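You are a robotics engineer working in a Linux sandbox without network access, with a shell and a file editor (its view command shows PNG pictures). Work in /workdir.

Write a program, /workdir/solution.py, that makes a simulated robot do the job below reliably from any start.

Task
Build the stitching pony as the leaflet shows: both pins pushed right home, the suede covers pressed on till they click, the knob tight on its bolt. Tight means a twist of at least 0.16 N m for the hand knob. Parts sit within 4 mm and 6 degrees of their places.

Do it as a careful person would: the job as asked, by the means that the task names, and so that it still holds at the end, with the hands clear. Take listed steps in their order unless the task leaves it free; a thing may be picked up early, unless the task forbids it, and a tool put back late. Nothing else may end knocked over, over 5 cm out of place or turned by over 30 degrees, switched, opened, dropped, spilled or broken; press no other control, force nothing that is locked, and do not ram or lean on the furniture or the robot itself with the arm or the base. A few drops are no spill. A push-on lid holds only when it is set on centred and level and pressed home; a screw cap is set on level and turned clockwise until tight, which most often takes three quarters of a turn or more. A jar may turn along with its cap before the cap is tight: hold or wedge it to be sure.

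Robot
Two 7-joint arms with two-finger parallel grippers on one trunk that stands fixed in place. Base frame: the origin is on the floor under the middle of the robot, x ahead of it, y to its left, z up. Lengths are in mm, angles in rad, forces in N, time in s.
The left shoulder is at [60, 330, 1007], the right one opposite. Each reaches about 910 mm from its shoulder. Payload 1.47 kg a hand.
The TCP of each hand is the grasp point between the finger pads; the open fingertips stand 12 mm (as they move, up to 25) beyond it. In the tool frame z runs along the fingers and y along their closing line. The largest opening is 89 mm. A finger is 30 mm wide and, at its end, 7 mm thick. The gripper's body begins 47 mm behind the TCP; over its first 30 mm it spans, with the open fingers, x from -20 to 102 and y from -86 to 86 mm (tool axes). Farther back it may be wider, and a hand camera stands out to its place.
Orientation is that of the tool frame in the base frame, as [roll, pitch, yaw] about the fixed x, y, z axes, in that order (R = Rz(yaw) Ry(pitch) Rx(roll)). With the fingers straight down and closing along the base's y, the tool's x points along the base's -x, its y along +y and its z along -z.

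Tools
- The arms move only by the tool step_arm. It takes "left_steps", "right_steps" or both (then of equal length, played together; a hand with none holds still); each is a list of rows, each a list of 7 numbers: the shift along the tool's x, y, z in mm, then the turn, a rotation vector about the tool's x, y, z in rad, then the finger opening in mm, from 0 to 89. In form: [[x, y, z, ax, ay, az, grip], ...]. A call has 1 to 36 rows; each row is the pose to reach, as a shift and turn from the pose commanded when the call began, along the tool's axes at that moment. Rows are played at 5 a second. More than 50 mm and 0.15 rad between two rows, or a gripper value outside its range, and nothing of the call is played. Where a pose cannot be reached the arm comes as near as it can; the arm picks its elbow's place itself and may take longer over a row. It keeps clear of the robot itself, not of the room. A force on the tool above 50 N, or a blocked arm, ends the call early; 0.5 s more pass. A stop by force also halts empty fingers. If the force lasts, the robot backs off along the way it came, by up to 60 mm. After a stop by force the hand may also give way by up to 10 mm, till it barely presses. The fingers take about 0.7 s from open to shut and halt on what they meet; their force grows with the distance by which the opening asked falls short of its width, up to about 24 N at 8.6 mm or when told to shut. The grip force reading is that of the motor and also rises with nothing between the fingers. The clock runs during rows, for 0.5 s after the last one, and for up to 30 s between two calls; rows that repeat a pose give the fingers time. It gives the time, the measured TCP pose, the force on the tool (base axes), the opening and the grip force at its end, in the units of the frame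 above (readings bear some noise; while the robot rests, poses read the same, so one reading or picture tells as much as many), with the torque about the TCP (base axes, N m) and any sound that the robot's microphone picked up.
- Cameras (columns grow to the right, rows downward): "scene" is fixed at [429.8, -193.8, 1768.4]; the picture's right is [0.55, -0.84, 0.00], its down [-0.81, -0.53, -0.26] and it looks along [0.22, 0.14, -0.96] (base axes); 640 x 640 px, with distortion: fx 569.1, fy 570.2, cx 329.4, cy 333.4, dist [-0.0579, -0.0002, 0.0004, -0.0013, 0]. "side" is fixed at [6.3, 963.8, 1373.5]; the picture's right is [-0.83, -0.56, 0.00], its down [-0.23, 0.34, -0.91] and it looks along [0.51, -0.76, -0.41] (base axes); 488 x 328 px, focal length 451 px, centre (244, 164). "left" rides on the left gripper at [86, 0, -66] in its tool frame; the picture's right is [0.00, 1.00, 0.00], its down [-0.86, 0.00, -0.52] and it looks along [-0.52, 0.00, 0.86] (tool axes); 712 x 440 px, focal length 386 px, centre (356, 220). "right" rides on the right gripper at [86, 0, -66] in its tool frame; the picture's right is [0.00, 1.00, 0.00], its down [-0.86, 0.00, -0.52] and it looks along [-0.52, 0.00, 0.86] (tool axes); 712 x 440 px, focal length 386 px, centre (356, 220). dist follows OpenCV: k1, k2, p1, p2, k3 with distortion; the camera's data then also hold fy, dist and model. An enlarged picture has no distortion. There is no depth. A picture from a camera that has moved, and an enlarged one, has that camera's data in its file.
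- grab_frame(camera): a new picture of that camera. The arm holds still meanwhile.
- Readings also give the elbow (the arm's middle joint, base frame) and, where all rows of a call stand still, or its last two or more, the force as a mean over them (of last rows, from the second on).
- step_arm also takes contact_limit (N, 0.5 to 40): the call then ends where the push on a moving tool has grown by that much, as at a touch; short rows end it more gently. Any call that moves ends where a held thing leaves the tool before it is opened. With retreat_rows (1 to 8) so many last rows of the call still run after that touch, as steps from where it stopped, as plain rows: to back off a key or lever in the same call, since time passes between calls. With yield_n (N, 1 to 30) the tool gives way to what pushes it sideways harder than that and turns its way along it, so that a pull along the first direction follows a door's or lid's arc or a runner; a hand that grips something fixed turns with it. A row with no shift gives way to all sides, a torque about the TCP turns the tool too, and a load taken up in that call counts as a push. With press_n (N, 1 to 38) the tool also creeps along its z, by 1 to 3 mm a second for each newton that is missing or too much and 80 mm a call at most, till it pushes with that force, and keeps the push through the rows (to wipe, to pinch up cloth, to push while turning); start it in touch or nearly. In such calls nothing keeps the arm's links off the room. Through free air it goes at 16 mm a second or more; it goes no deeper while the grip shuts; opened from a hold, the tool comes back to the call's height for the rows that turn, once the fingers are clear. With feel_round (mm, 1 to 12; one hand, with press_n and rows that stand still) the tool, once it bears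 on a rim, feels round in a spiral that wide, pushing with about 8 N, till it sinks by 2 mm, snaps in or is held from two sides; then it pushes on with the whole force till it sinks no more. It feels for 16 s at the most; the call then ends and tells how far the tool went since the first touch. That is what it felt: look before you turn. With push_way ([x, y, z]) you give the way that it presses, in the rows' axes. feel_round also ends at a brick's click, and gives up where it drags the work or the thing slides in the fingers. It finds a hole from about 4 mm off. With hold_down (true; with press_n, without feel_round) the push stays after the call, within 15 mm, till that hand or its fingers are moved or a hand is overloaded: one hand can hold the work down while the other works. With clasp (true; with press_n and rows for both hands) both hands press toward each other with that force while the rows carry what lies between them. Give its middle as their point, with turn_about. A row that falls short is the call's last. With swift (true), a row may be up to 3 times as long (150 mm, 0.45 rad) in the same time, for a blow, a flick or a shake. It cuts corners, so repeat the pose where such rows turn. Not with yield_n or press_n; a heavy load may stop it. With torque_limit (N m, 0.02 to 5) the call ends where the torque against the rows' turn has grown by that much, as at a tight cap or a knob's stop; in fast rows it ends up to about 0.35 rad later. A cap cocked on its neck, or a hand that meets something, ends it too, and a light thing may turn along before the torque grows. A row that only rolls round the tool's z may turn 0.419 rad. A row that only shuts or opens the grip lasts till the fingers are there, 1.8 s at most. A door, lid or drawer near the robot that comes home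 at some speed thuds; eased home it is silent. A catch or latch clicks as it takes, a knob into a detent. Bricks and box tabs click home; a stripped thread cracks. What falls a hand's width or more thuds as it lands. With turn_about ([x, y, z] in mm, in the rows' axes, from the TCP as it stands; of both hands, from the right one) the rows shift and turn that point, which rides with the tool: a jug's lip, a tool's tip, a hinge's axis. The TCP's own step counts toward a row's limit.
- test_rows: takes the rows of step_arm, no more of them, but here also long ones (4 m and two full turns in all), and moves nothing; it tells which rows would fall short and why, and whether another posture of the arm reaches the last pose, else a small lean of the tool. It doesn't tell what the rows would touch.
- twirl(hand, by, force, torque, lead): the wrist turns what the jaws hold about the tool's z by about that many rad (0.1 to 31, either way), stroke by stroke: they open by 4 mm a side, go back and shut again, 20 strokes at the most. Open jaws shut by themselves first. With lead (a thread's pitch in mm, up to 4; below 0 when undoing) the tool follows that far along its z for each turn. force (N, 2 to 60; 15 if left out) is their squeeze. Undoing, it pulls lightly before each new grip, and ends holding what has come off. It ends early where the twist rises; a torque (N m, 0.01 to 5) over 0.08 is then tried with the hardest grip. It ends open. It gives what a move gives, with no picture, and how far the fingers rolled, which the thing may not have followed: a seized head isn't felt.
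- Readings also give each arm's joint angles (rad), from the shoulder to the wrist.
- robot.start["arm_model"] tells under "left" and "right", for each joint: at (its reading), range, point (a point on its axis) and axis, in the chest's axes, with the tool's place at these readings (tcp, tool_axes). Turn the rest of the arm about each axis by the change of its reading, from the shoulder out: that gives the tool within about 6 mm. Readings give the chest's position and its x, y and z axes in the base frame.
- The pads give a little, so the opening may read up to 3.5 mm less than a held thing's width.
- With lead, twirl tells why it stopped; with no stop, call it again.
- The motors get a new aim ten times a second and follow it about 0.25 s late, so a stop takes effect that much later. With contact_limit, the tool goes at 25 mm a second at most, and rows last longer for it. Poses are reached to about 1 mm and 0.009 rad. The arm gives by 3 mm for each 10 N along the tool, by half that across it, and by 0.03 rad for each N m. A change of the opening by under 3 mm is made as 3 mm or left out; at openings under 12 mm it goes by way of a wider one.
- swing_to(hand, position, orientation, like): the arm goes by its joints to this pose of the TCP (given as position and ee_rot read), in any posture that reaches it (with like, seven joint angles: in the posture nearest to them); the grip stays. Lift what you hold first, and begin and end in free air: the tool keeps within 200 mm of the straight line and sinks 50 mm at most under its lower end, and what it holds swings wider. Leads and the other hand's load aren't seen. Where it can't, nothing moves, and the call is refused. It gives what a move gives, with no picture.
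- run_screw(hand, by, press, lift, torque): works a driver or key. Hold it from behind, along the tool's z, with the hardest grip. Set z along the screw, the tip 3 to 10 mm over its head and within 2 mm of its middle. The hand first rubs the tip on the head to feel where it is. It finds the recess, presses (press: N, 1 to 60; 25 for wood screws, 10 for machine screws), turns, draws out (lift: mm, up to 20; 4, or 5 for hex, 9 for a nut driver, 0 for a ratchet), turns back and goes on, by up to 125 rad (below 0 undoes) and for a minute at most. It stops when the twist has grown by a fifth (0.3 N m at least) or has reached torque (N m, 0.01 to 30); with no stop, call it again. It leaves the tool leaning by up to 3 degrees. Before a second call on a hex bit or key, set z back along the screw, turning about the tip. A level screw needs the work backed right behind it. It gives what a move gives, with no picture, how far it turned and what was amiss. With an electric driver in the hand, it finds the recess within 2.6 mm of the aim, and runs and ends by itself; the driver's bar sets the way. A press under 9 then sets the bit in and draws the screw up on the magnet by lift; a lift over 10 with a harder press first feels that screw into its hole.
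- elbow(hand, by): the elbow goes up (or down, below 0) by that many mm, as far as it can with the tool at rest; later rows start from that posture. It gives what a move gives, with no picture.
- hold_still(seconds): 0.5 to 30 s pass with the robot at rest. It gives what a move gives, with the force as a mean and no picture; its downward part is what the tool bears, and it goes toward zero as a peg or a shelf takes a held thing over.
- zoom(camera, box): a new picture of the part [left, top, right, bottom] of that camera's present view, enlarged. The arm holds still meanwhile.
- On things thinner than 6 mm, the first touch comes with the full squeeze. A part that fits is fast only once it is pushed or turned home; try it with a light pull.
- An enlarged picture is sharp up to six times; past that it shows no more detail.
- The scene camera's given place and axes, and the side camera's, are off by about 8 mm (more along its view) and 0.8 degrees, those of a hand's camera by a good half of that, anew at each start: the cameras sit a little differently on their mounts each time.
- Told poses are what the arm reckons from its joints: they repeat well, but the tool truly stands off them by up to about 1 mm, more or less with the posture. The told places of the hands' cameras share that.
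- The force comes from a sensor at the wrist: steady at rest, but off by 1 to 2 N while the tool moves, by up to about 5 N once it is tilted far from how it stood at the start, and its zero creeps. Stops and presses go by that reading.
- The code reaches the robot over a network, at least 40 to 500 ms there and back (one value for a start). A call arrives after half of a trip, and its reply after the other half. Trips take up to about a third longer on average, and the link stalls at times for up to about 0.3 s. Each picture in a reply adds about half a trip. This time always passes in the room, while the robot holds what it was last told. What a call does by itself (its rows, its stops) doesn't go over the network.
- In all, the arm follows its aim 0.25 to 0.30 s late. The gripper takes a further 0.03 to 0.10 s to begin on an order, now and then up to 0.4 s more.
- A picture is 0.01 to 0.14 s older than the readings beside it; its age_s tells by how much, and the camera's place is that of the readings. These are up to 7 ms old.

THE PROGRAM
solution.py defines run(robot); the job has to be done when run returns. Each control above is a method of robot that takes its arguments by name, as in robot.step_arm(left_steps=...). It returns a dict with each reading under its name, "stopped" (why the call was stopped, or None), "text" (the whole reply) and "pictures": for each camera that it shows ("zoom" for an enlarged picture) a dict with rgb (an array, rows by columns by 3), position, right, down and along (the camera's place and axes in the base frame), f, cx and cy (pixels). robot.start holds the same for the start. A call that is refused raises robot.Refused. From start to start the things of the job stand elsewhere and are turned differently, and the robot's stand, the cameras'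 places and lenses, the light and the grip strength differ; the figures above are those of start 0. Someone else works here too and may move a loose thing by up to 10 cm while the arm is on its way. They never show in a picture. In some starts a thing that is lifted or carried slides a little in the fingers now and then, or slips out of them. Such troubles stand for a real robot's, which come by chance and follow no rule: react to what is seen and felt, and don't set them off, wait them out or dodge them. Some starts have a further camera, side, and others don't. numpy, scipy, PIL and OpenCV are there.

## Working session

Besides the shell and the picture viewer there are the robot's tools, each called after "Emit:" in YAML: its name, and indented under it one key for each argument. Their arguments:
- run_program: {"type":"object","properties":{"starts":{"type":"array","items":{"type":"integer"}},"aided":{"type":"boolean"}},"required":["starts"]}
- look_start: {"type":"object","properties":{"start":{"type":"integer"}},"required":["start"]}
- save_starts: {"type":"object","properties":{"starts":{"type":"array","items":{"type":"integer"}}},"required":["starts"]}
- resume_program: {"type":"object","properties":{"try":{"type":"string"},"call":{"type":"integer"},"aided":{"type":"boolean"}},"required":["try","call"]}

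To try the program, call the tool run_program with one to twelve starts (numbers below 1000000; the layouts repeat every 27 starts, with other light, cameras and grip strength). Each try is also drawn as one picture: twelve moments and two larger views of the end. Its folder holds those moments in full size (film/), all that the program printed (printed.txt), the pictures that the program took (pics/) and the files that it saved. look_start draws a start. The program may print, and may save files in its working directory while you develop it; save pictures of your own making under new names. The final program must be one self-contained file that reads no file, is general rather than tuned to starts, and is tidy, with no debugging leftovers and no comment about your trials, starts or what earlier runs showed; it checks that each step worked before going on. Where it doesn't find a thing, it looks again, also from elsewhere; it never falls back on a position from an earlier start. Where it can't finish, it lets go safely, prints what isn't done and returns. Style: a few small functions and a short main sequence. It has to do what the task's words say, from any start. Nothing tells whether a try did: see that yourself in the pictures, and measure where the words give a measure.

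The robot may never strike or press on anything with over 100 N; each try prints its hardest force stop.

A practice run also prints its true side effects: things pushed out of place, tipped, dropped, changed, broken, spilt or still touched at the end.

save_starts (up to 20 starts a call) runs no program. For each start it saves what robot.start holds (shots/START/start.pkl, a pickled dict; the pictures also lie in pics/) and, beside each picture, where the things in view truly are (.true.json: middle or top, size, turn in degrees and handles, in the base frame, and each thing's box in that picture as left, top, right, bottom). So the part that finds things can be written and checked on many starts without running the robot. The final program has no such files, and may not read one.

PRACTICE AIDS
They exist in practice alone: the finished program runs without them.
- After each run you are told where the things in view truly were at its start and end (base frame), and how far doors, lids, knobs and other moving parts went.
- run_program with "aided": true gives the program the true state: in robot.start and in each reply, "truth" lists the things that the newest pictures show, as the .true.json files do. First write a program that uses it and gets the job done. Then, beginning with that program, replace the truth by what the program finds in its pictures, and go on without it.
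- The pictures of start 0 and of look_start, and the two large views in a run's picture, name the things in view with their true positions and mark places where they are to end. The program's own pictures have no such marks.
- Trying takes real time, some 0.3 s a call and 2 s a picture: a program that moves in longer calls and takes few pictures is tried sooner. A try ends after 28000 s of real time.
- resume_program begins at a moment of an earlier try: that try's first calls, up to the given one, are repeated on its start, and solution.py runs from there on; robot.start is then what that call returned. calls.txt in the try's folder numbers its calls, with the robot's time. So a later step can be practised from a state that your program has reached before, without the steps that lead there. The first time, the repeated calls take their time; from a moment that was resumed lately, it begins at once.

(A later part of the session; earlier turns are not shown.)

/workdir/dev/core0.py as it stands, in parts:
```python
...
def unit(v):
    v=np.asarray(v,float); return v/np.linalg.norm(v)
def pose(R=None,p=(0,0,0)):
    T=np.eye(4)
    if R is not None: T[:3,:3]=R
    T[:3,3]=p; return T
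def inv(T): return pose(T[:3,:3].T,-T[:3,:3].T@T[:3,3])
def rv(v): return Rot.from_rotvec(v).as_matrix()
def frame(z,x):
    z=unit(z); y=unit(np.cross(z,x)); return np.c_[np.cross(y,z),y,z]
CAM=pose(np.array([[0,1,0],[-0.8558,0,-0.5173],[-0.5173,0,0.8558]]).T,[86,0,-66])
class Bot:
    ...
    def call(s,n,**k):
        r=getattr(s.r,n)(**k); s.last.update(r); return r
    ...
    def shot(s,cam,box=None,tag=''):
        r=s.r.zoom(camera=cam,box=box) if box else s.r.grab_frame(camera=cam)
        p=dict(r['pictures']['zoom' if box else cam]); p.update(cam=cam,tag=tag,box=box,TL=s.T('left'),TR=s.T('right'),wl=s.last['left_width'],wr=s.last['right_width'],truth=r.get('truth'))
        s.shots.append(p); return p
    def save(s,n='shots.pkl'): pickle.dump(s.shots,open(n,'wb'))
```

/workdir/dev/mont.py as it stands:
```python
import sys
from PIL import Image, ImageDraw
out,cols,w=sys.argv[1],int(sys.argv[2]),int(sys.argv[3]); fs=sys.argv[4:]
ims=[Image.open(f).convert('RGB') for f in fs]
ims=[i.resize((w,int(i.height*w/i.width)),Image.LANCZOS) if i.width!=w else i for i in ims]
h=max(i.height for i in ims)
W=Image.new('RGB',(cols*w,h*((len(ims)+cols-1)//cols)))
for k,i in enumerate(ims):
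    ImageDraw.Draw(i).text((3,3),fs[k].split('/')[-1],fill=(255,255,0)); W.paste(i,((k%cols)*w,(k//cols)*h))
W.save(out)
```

View /tmp/a.png

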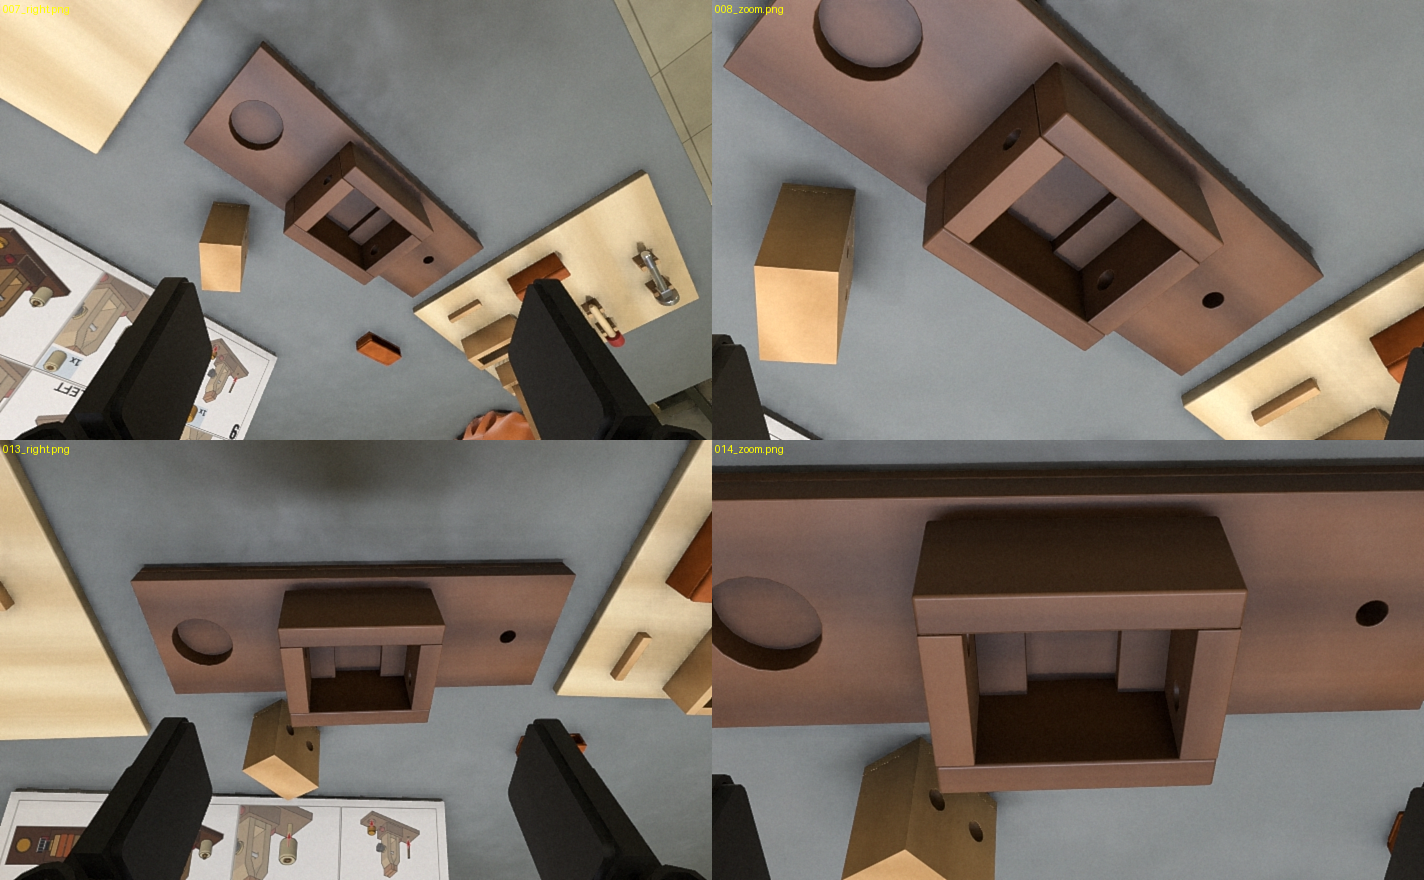

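```bash
cd /workdir; cat > /tmp/k.py <<'EOF'
import sys; sys.path.insert(0,'dev')
from core0 import *
np.set_printoptions(precision=3,suppress=True,linewidth=150)
for s in (0,3):
  d=pickle.load(open(f'shots/{s}/start.pkl','rb'))
  for h in ('left','right'):
    m=d['arm_model'][h]; M=np.eye(4); 
    print(h)
    for a,p,q in zip(m['axis'],m['point'],m['at']):
        a=unit(a);p=np.array(p)
        print(M[:3,:3]@a,M[:3,:3]@p+M[:3,3]-m['point'][0])
        R=rv(-a*q); M=M@pose(R,p-R@p)
    T=M@pose(np.array(m['tool_axes']).T,m['tcp']); T[:3,3]-=m['point'][0]; print(T[:3])
EOF
python3 /tmp/k.py; python3 dev/mont.py /tmp/a.png 3 640 runs/004_start17/film/0{2,5,8}*
```

```text
left
[ 0.  0. -1.] [0. 0. 0.]
[0. 1. 0.] [0. 0. 0.]
[ 0.  0. -1.] [ -0.014   0.009 292.987]
[ 0.  1. -0.] [ 52.463  -0.01  292.989]
[ 0.  0. -1.] [-25.106   0.002 635.482]
[ 0.  1. -0.] [-25.106   0.002 635.482]
[-0. -0. -1.] [-101.129    0.011  732.506]
[[  -1.      -0.       0.    -101.106]
 [   0.      -1.       0.       0.025]
 [   0.       0.       1.     882.306]]
right
[0. 0. 1.] [0. 0. 0.]
[0. 1. 0.] [0. 0. 0.]
[0. 0. 1.] [  0.055   0.    293.017]
[-0.  1.  0.] [ 52.535  -0.037 292.989]
[ 0. -0.  1.] [-24.967  -0.071 635.539]
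[-0.  1.  0.] [-24.967  -0.071 635.539]
[ 0. -0.  1.] [-100.971   -0.067  732.592]
[[  -1.       0.       0.    -101.05 ]
 [  -0.      -1.      -0.      -0.06 ]
 [   0.      -0.       1.     882.392]]
left
[ 0.  0. -1.] [0. 0. 0.]
[0. 1. 0.] [0. 0. 0.]
[ 0.  0. -1.] [  0.028  -0.019 293.033]
[0. 1. 0.] [ 52.517   0.064 293.009]
[ 0.  0. -1.] [-25.017   0.059 635.503]
[-0.  1. -0.] [-25.017   0.059 635.503]
[ 0. -0. -1.] [-101.041   -0.001  732.537]
[[  -1.       0.      -0.    -101.108]
 [  -0.      -1.       0.      -0.044]
 [  -0.       0.       1.     882.337]]
right
[0. 0. 1.] [0. 0. 0.]
[-0.  1.  0.] [0. 0. 0.]
[ 0. -0.  1.] [  0.031  -0.002 293.035]
[ 0.  1. -0.] [ 52.487  -0.015 292.994]
[-0.  0.  1.] [-24.97    0.011 635.453]
[ 0.  1. -0.] [-24.97    0.011 635.453]
[-0.  0.  1.] [-101.053   -0.025  732.432]
[[  -1.      -0.      -0.    -101.041]
 [   0.      -1.       0.      -0.004]
 [  -0.       0.       1.     882.232]]
```

View /tmp/a.png

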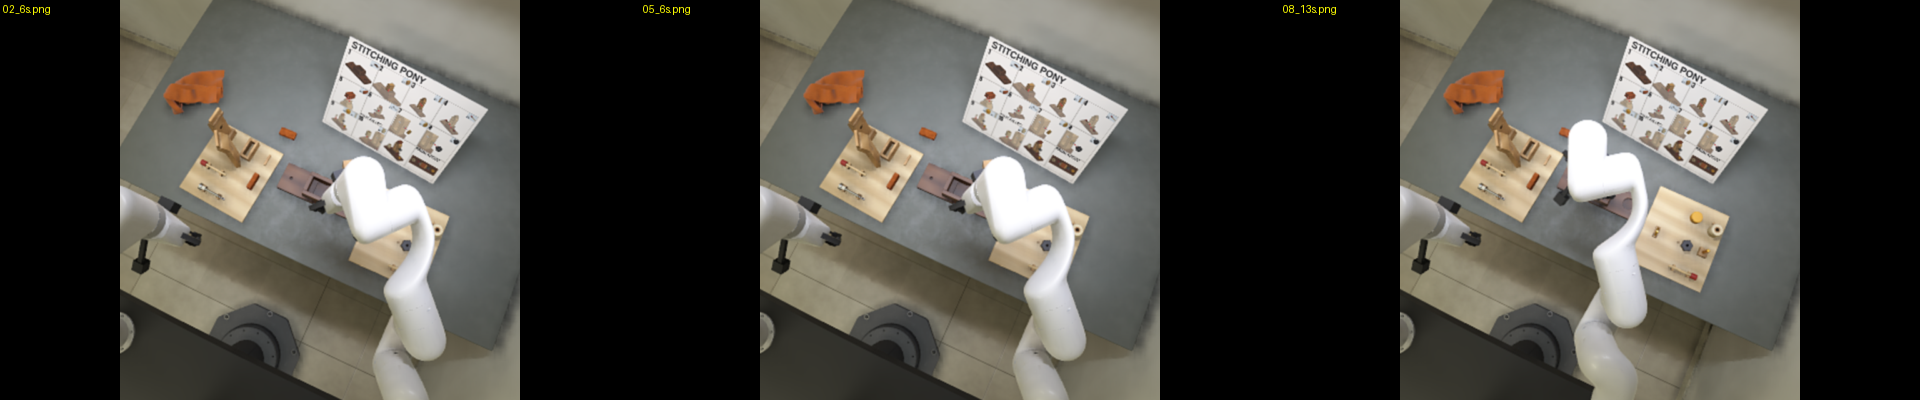

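```bash
cd /workdir
cat >> dev/core0.py <<'EOF'
LO=np.array([-3.054,-2.024,-3.054,-0.052,-3.054,-1.658,-3.054]); HI=np.array([3.054,2.059,3.054,3.159,3.054,3.106,3.054])
SIGN={'left':np.array([-1,1,-1,1,-1,1,-1.]),'right':np.ones(7)}
SH={'left':np.array([60,330,1007.]),'right':np.array([60,-330,1007.])}
def Rz(a):
    c,s,o=np.cos(a),np.sin(a),np.zeros_like(a); return np.stack([c,-s,o,s,c,o,o,o,o+1],-1).reshape(np.shape(a)+(3,3))
def Ry(a):
    c,s,o=np.cos(a),np.sin(a),np.zeros_like(a); return np.stack([c,o,s,o,o+1,o,-s,o,c],-1).reshape(np.shape(a)+(3,3))
FLIP=np.diag([-1.,-1,1])
def fk(h,q):
    q=np.asarray(q)*SIGN[h]
    R3=Rz(q[...,0])@Ry(q[...,1])@Rz(q[...,2]); E=SH[h]+R3@[52.5,0,293]
    R4=R3@Ry(q[...,3]); W=E+R4@[-77.5,0,342.5]
    R6=R4@Rz(q[...,4])@Ry(q[...,5]); P=W+R6@[-76,0,246.8]
    return R6@Rz(q[...,6])@FLIP,P,E,W
def ik(h,T,n=180):
    q7=np.linspace(-3,3,n); R6=T[:3,:3]@FLIP@Rz(-q7); W=T[:3,3]-SH[h]-R6@[-76,0,246.8]
    la,lb=np.hypot(52.5,293),np.hypot(77.5,342.5)
    with np.errstate(invalid='ignore'):
        q4=0.39983+np.arccos(((W**2).sum(1)-la*la-lb*lb)/(2*la*lb))
        W4=Ry(-q4)@[52.5,0,293]+[-77.5,0,342.5]; W6=np.einsum('nij,ni->nj',R6,W); out=[]
        for s in (1,-1):
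            q6=-np.arctan2(W6[:,0],W6[:,2])+s*np.arccos(W4[:,2]/np.hypot(W6[:,0],W6[:,2]))
            q5=np.pi-np.arctan2(W6[:,1],np.cos(q6)*W6[:,0]+np.sin(q6)*W6[:,2])
            R3=R6@Ry(-q6)@Rz(-q5)@Ry(-q4)
            for t in (1,-1):
                out.append(np.c_[np.arctan2(t*R3[:,1,2],t*R3[:,0,2]),t*np.arccos(R3[:,2,2]),np.arctan2(t*R3[:,2,1],-t*R3[:,2,0]),q4,q5,q6,q7])
    Q=(np.vstack(out)*SIGN[h]+np.pi)%(2*np.pi)-np.pi
    return Q[((Q>LO+.1)&(Q<HI-.1)).all(1)]
def best_q(h,T,q0):
    Q=ik(h,T)
    if not len(Q): return None,1e9
    _,_,E,W=fk(h,Q)
    c=0.15*np.abs(Q-q0).sum(1)+np.maximum(0,1100-E[:,2])/50+np.maximum(0,0.75-Q[:,3])*10+np.maximum(0,0.5-np.minimum(Q-LO,HI-Q)).sum(1)*3
    return Q[c.argmin()],c.min()
def swing(b,h,T,q=None):
    if q is None: q,c=best_q(h,T,np.array(b.last[h+'_joint angles']))
    try:
        r=b.call('swing_to',hand=h,position=T[:3,3].tolist(),orientation=Rot.from_matrix(T[:3,:3]).as_euler('xyz').tolist(),like=q.tolist())
    except b.r.Refused as e:
        print('refused',e); return False
    E=inv(b.T(h))@T
    print('swing',h,E[:3,3].round(1),'dq',np.abs(np.array(b.last[h+'_joint angles'])-q).max().round(2),r['stopped'],b.last['clock'])
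    return True
def view(b,h,at,d,dist):
    z=-unit(d); q0=np.array(b.last[h+'_joint angles']); best=(None,1e9,None)
    for a in np.arange(0,6.28,0.3):
        T=pose(frame(z,[0.3,0.5,0.01])@Rz(a),np.array(at)-z*dist)@inv(CAM)
        low=min((T@[x,y,zz,1])[2] for x,y,zz in((0,60,20),(0,-60,20),(110,0,-66),(0,90,-50),(0,-90,-50)))
        if low<830 or T[2,2]>0.05: continue
        q,c=best_q(h,T,q0)
        if c<best[1]: best=(q,c,T)
    if best[0] is None: print('no view',at,d); return False
    return swing(b,h,best[2],best[0])
EOF
cat > solution.py <<'EOF'
import sys; sys.path.insert(0,'/workdir/dev')
from core0 import *
def box(p,at,r):
    X=np.array(at)-p['position']; z=X@p['along']; u=p['f']*(X@p['right'])/z+p['cx']; v=p['f']*(X@p['down'])/z+p['cy']; hh=p['f']*r/z
    H,W=p['rgb'].shape[:2]; ww=hh*W/H
    return [float(max(0,u-ww)),float(max(0,v-hh)),float(min(W,u+ww)),float(min(H,v+hh))]
def run(robot):
    b=Bot(robot)
    def go(h,at,d,dist,zs,tag):
        if view(b,h,at,d,dist):
            p=b.shot(h,tag=tag)
            for n,a,r in zs:
                try: b.shot(h,box(p,a,r),tag=n)
                except robot.Refused as e: print(n,e)
    parts=[('pinR',[590,-383,765],35),('washer',[670,-265,763],22),('post',[670,-420,784],45),('reel',[745,-428,772],35),('wax',[762,-361,762],26),('knob',[667,-365,762],26)]
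    for d in ([-.15,0,1],[-1,0.1,.8],[-.6,1,.9]):
        go('right',[680,-360,765],d,260,parts,'rboard')
    for d in ([-.4,-.1,1],[-.6,-1,1],[-1,0,.7]):
        go('right',[715,-50,770],d,270,[('base',[715,-50,775],55),('spacer',[812,-106,768],45)],'base')
    swing(b,'right',pose(frame([0,0,-1],[-1,0,0]),[450,-400,1050]))
    parts=[('pinL',[640,290,765],35),('bolt',[567,256,765],35),('coverS',[654,155,761],30),('jawtop',[695,243,905],45),('jawlow',[695,243,790],45)]
    for d in ([-.5,0,1],[-1,0.2,.6],[-.82,-.57,.5],[-.5,-.85,.7]):
        go('left',[640,240,810],d,300,parts,'lboard')
    for d in ([-.6,-1,1],[-1,-.3,.7]):
        go('left',[715,-50,770],d,300,[('base',[715,-50,775],55),('coverL',[852,129,747],30)],'base')
    b.save()
EOF
```

```text
(no output)
```

Emit:
run_program:
  starts: [17]

```text
start 17: the program ran to its end; ended at 41 s after 73 calls; force stops 0; side effects: none; picture: runs/005_start17/film.png
truly, at the start (base frame, mm): pony base middle [715.0, -50.0, 769.0], turned -90.0 degrees; spacer block middle [812.0, -106.0, 768.0], turned -56.0 degrees; pony jaw middle [750.0, 296.0, 844.0], turned -94.0 degrees; red headed pin middle [640.0, 290.0, 765.0], turned 174.0 degrees; pony jaw middle [695.0, 243.0, 844.0], turned 125.0 degrees; red headed pin middle [590.0, -383.0, 765.0], turned 178.0 degrees; carriage bolt middle [567.0, 256.0, 765.0], turned 54.0 degrees; wide washer middle [670.0, -265.0, 763.0], turned -180.0 degrees; reel post middle [670.0, -420.0, 784.0], turned 90.0 degrees; waxed thread reel middle [745.0, -428.0, 772.0], turned -49.0 degrees; round wax cake middle [762.0, -361.0, 762.0], turned 178.0 degrees; suede jaw cover middle [852.0, 129.0, 747.0], turned -179.0 degrees; suede jaw cover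 middle [654.0, 155.0, 761.0], turned -94.0 degrees; hand knob middle [667.0, -365.0, 762.0], turned 173.0 degrees; jaw board middle [661.0, 240.0, 758.0], turned -94.0 degrees
truly, at the end (base frame, mm): pony base middle [715.0, -50.0, 769.0], turned -90.0 degrees; spacer block middle [812.0, -106.0, 768.0], turned -56.0 degrees; pony jaw middle [750.0, 296.0, 844.0], turned -94.0 degrees; red headed pin middle [640.0, 290.0, 765.0], turned 174.0 degrees; pony jaw middle [695.0, 243.0, 844.0], turned 125.0 degrees; red headed pin middle [590.0, -383.0, 765.0], turned 178.0 degrees; carriage bolt middle [567.0, 256.0, 765.0], turned 54.0 degrees; wide washer middle [670.0, -265.0, 763.0], turned -180.0 degrees; reel post middle [670.0, -420.0, 784.0], turned 90.0 degrees; waxed thread reel middle [745.0, -428.0, 772.0], turned -49.0 degrees; round wax cake middle [762.0, -361.0, 762.0], turned 178.0 degrees; suede jaw cover middle [852.0, 129.0, 747.0], turned -179.0 degrees; suede jaw cover middle [654.0, 155.0, 761.0], turned -94.0 degrees; hand knob middle [667.0, -365.0, 762.0], turned 173.0 degrees; pony parts board middle [685.0, -340.0, 754.0], turned -90.0 degrees; jaw board middle [661.0, 240.0, 758.0], turned -94.0 degrees
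swing right [-1.   0.5  0. ] dq 0.02 None 2.8
swing right [ 0.5 -0.7  1.7] dq 0.03 None 7.0
swing right [0.2 0.2 0.2] dq 0.05 None 12.0
swing right [-0.9 -0.1  0.1] dq 0.04 None 14.9
swing right [0.  0.  0.3] dq 0.72 None 17.0
swing right [-0.4  0.6  0.1] dq 0.02 None 19.4
swing right [-0.3  0.1  0.5] dq 0.0 None 22.8
swing left [-0.1  0.  -0.1] dq 0.04 None 24.5
swing left [-0.   0.   0.1] dq 0.04 None 28.3
swing left [-0.6  0.2  0.3] dq 0.07 None 31.9
swing left [-0.4 -0.3 -0.3] dq 0.18 None 34.3
swing left [-0.2 -0.6 -0.4] dq 0.0 None 37.1
swing left [0.4 0.  0. ] dq 0.07 None 40.5
```

```bash
cd /workdir; cat > dev/show.py <<'EOF'
import sys,pickle,numpy as np
from PIL import Image, ImageDraw
S=pickle.load(open(sys.argv[1],'rb')); cols=int(sys.argv[2]); w=int(sys.argv[3]); sel=sys.argv[4:]
idx=[i for i,p in enumerate(S) if p['tag'] in sel or str(i) in sel]
h=max(int(S[i]['rgb'].shape[0]*w/S[i]['rgb'].shape[1]) for i in idx)
W=Image.new('RGB',(cols*w,h*((len(idx)+cols-1)//cols)))
for k,i in enumerate(idx):
    im=Image.fromarray(S[i]['rgb']); im=im.resize((w,int(im.height*w/im.width)),Image.LANCZOS)
    ImageDraw.Draw(im).text((3,3),f"{i} {S[i]['tag']}",fill=(255,0,255)); W.paste(im,((k%cols)*w,(k//cols)*h))
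W.save('/tmp/a.png')
EOF
python3 dev/show.py runs/005_start17/shots.pkl 4 440 pinR washer post reel wax knob bolt coverS coverL
```

```text
(no output)
```

View /tmp/a.png

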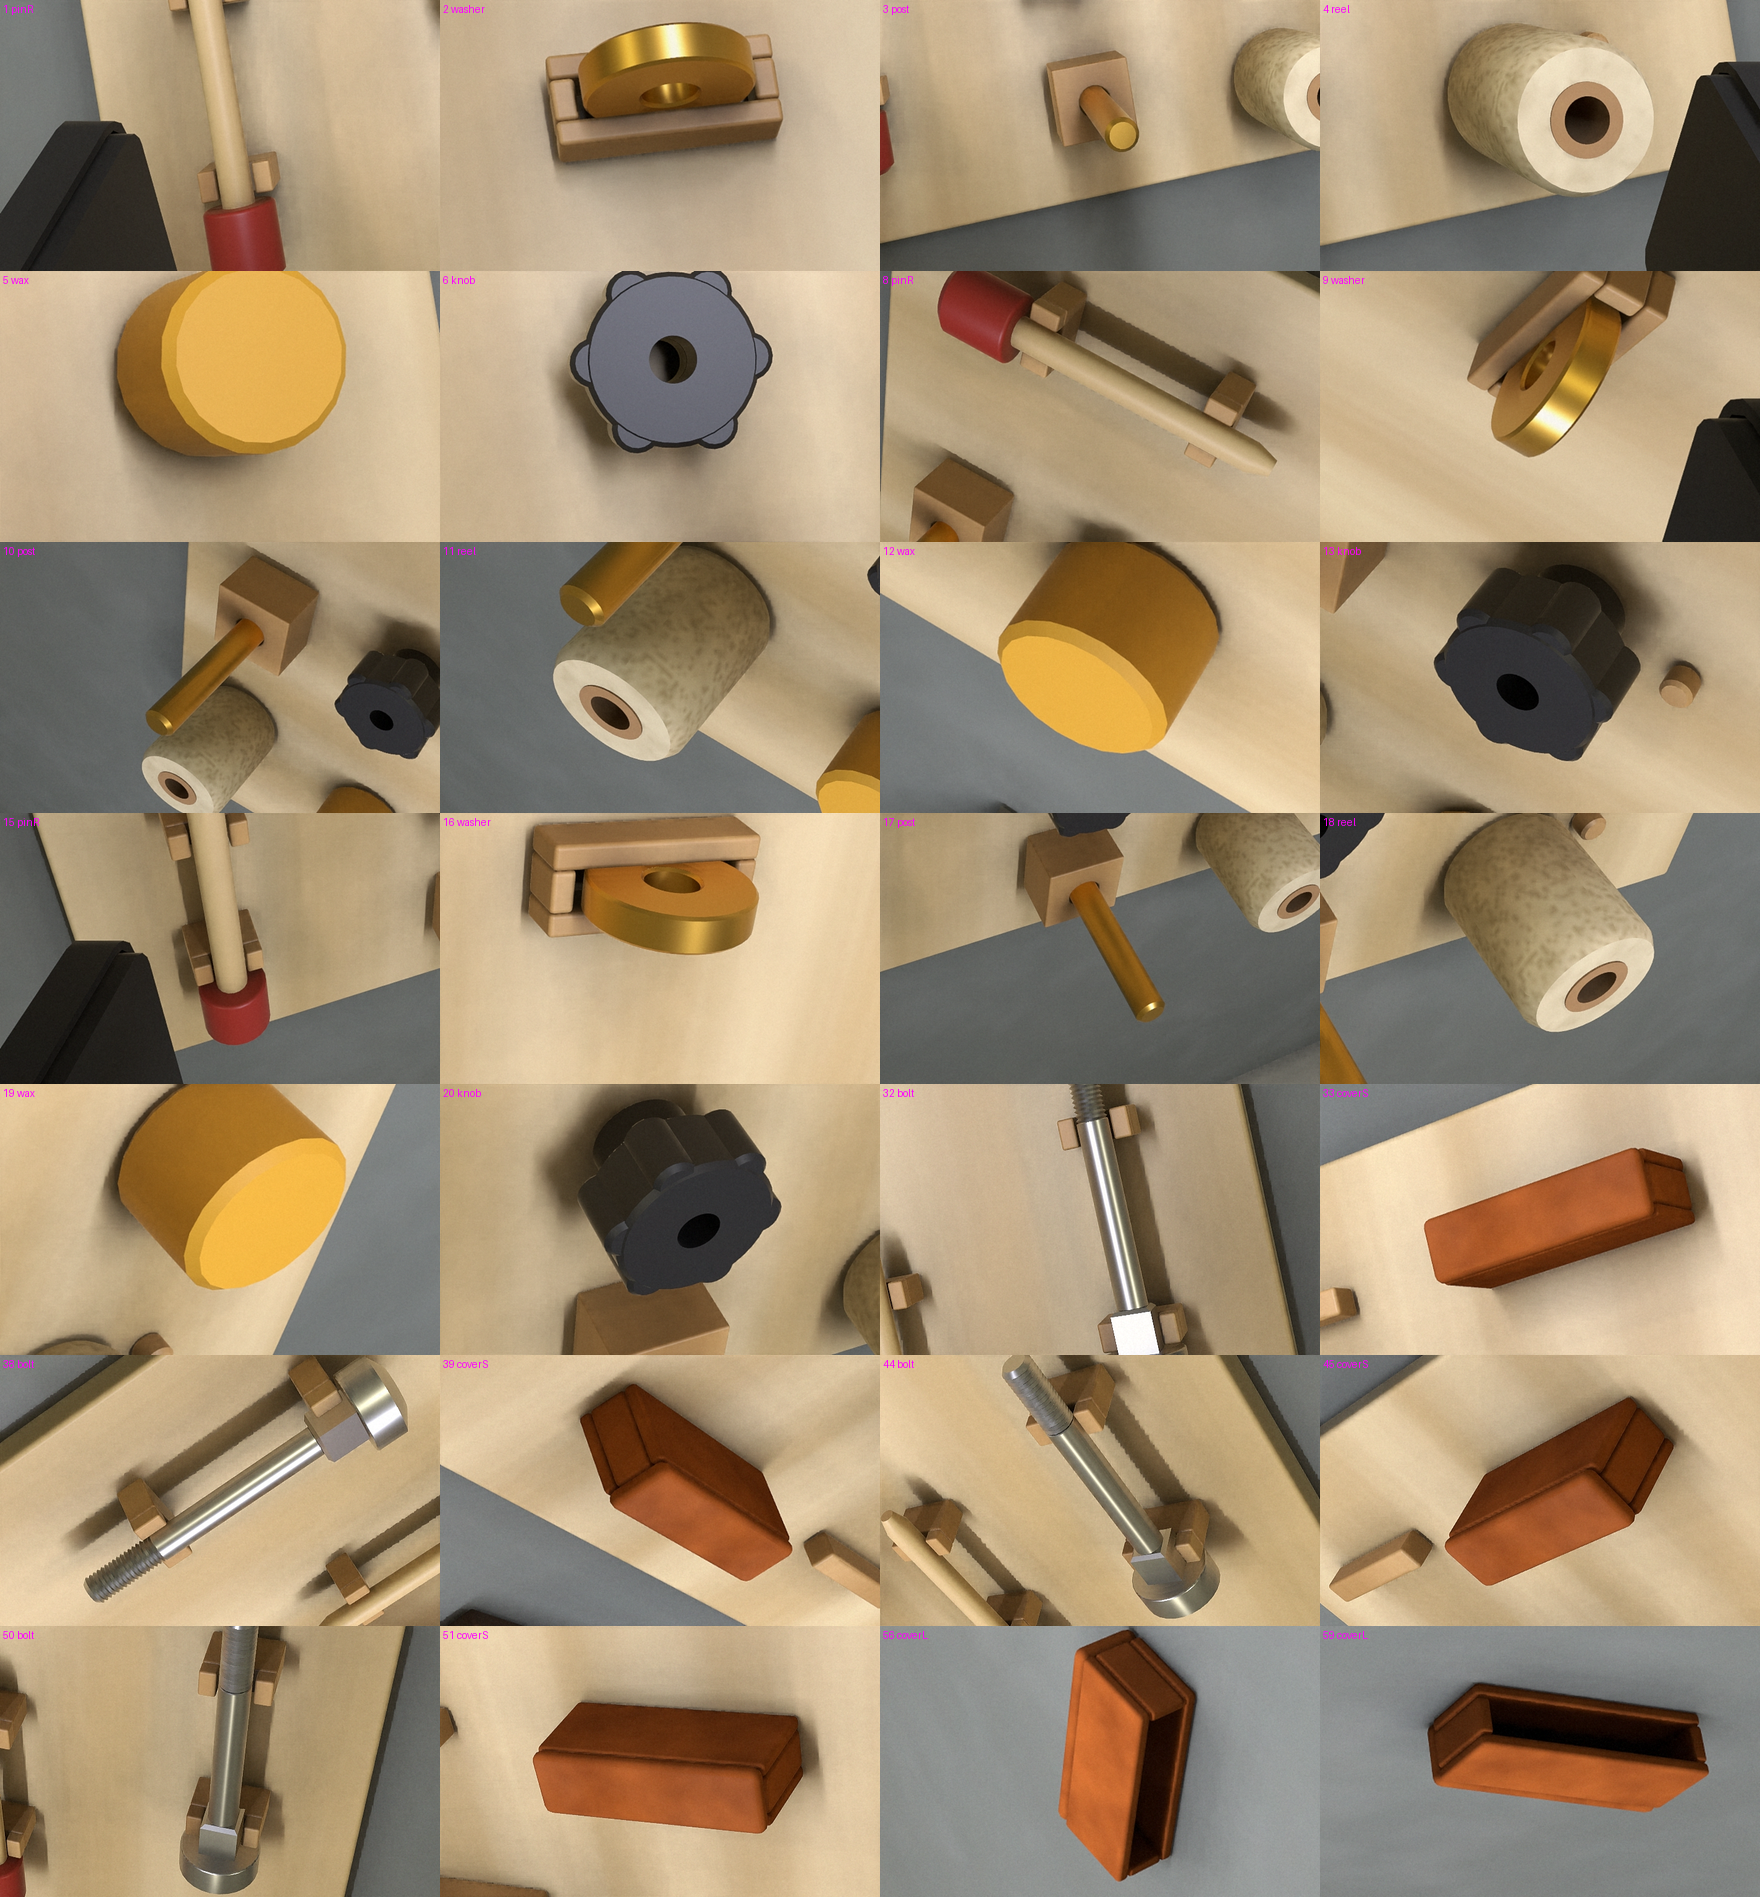

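```bash
cd /workdir; python3 dev/show.py runs/005_start17/shots.pkl 3 560 lboard jawtop jawlow
```

```text
(no output)
```

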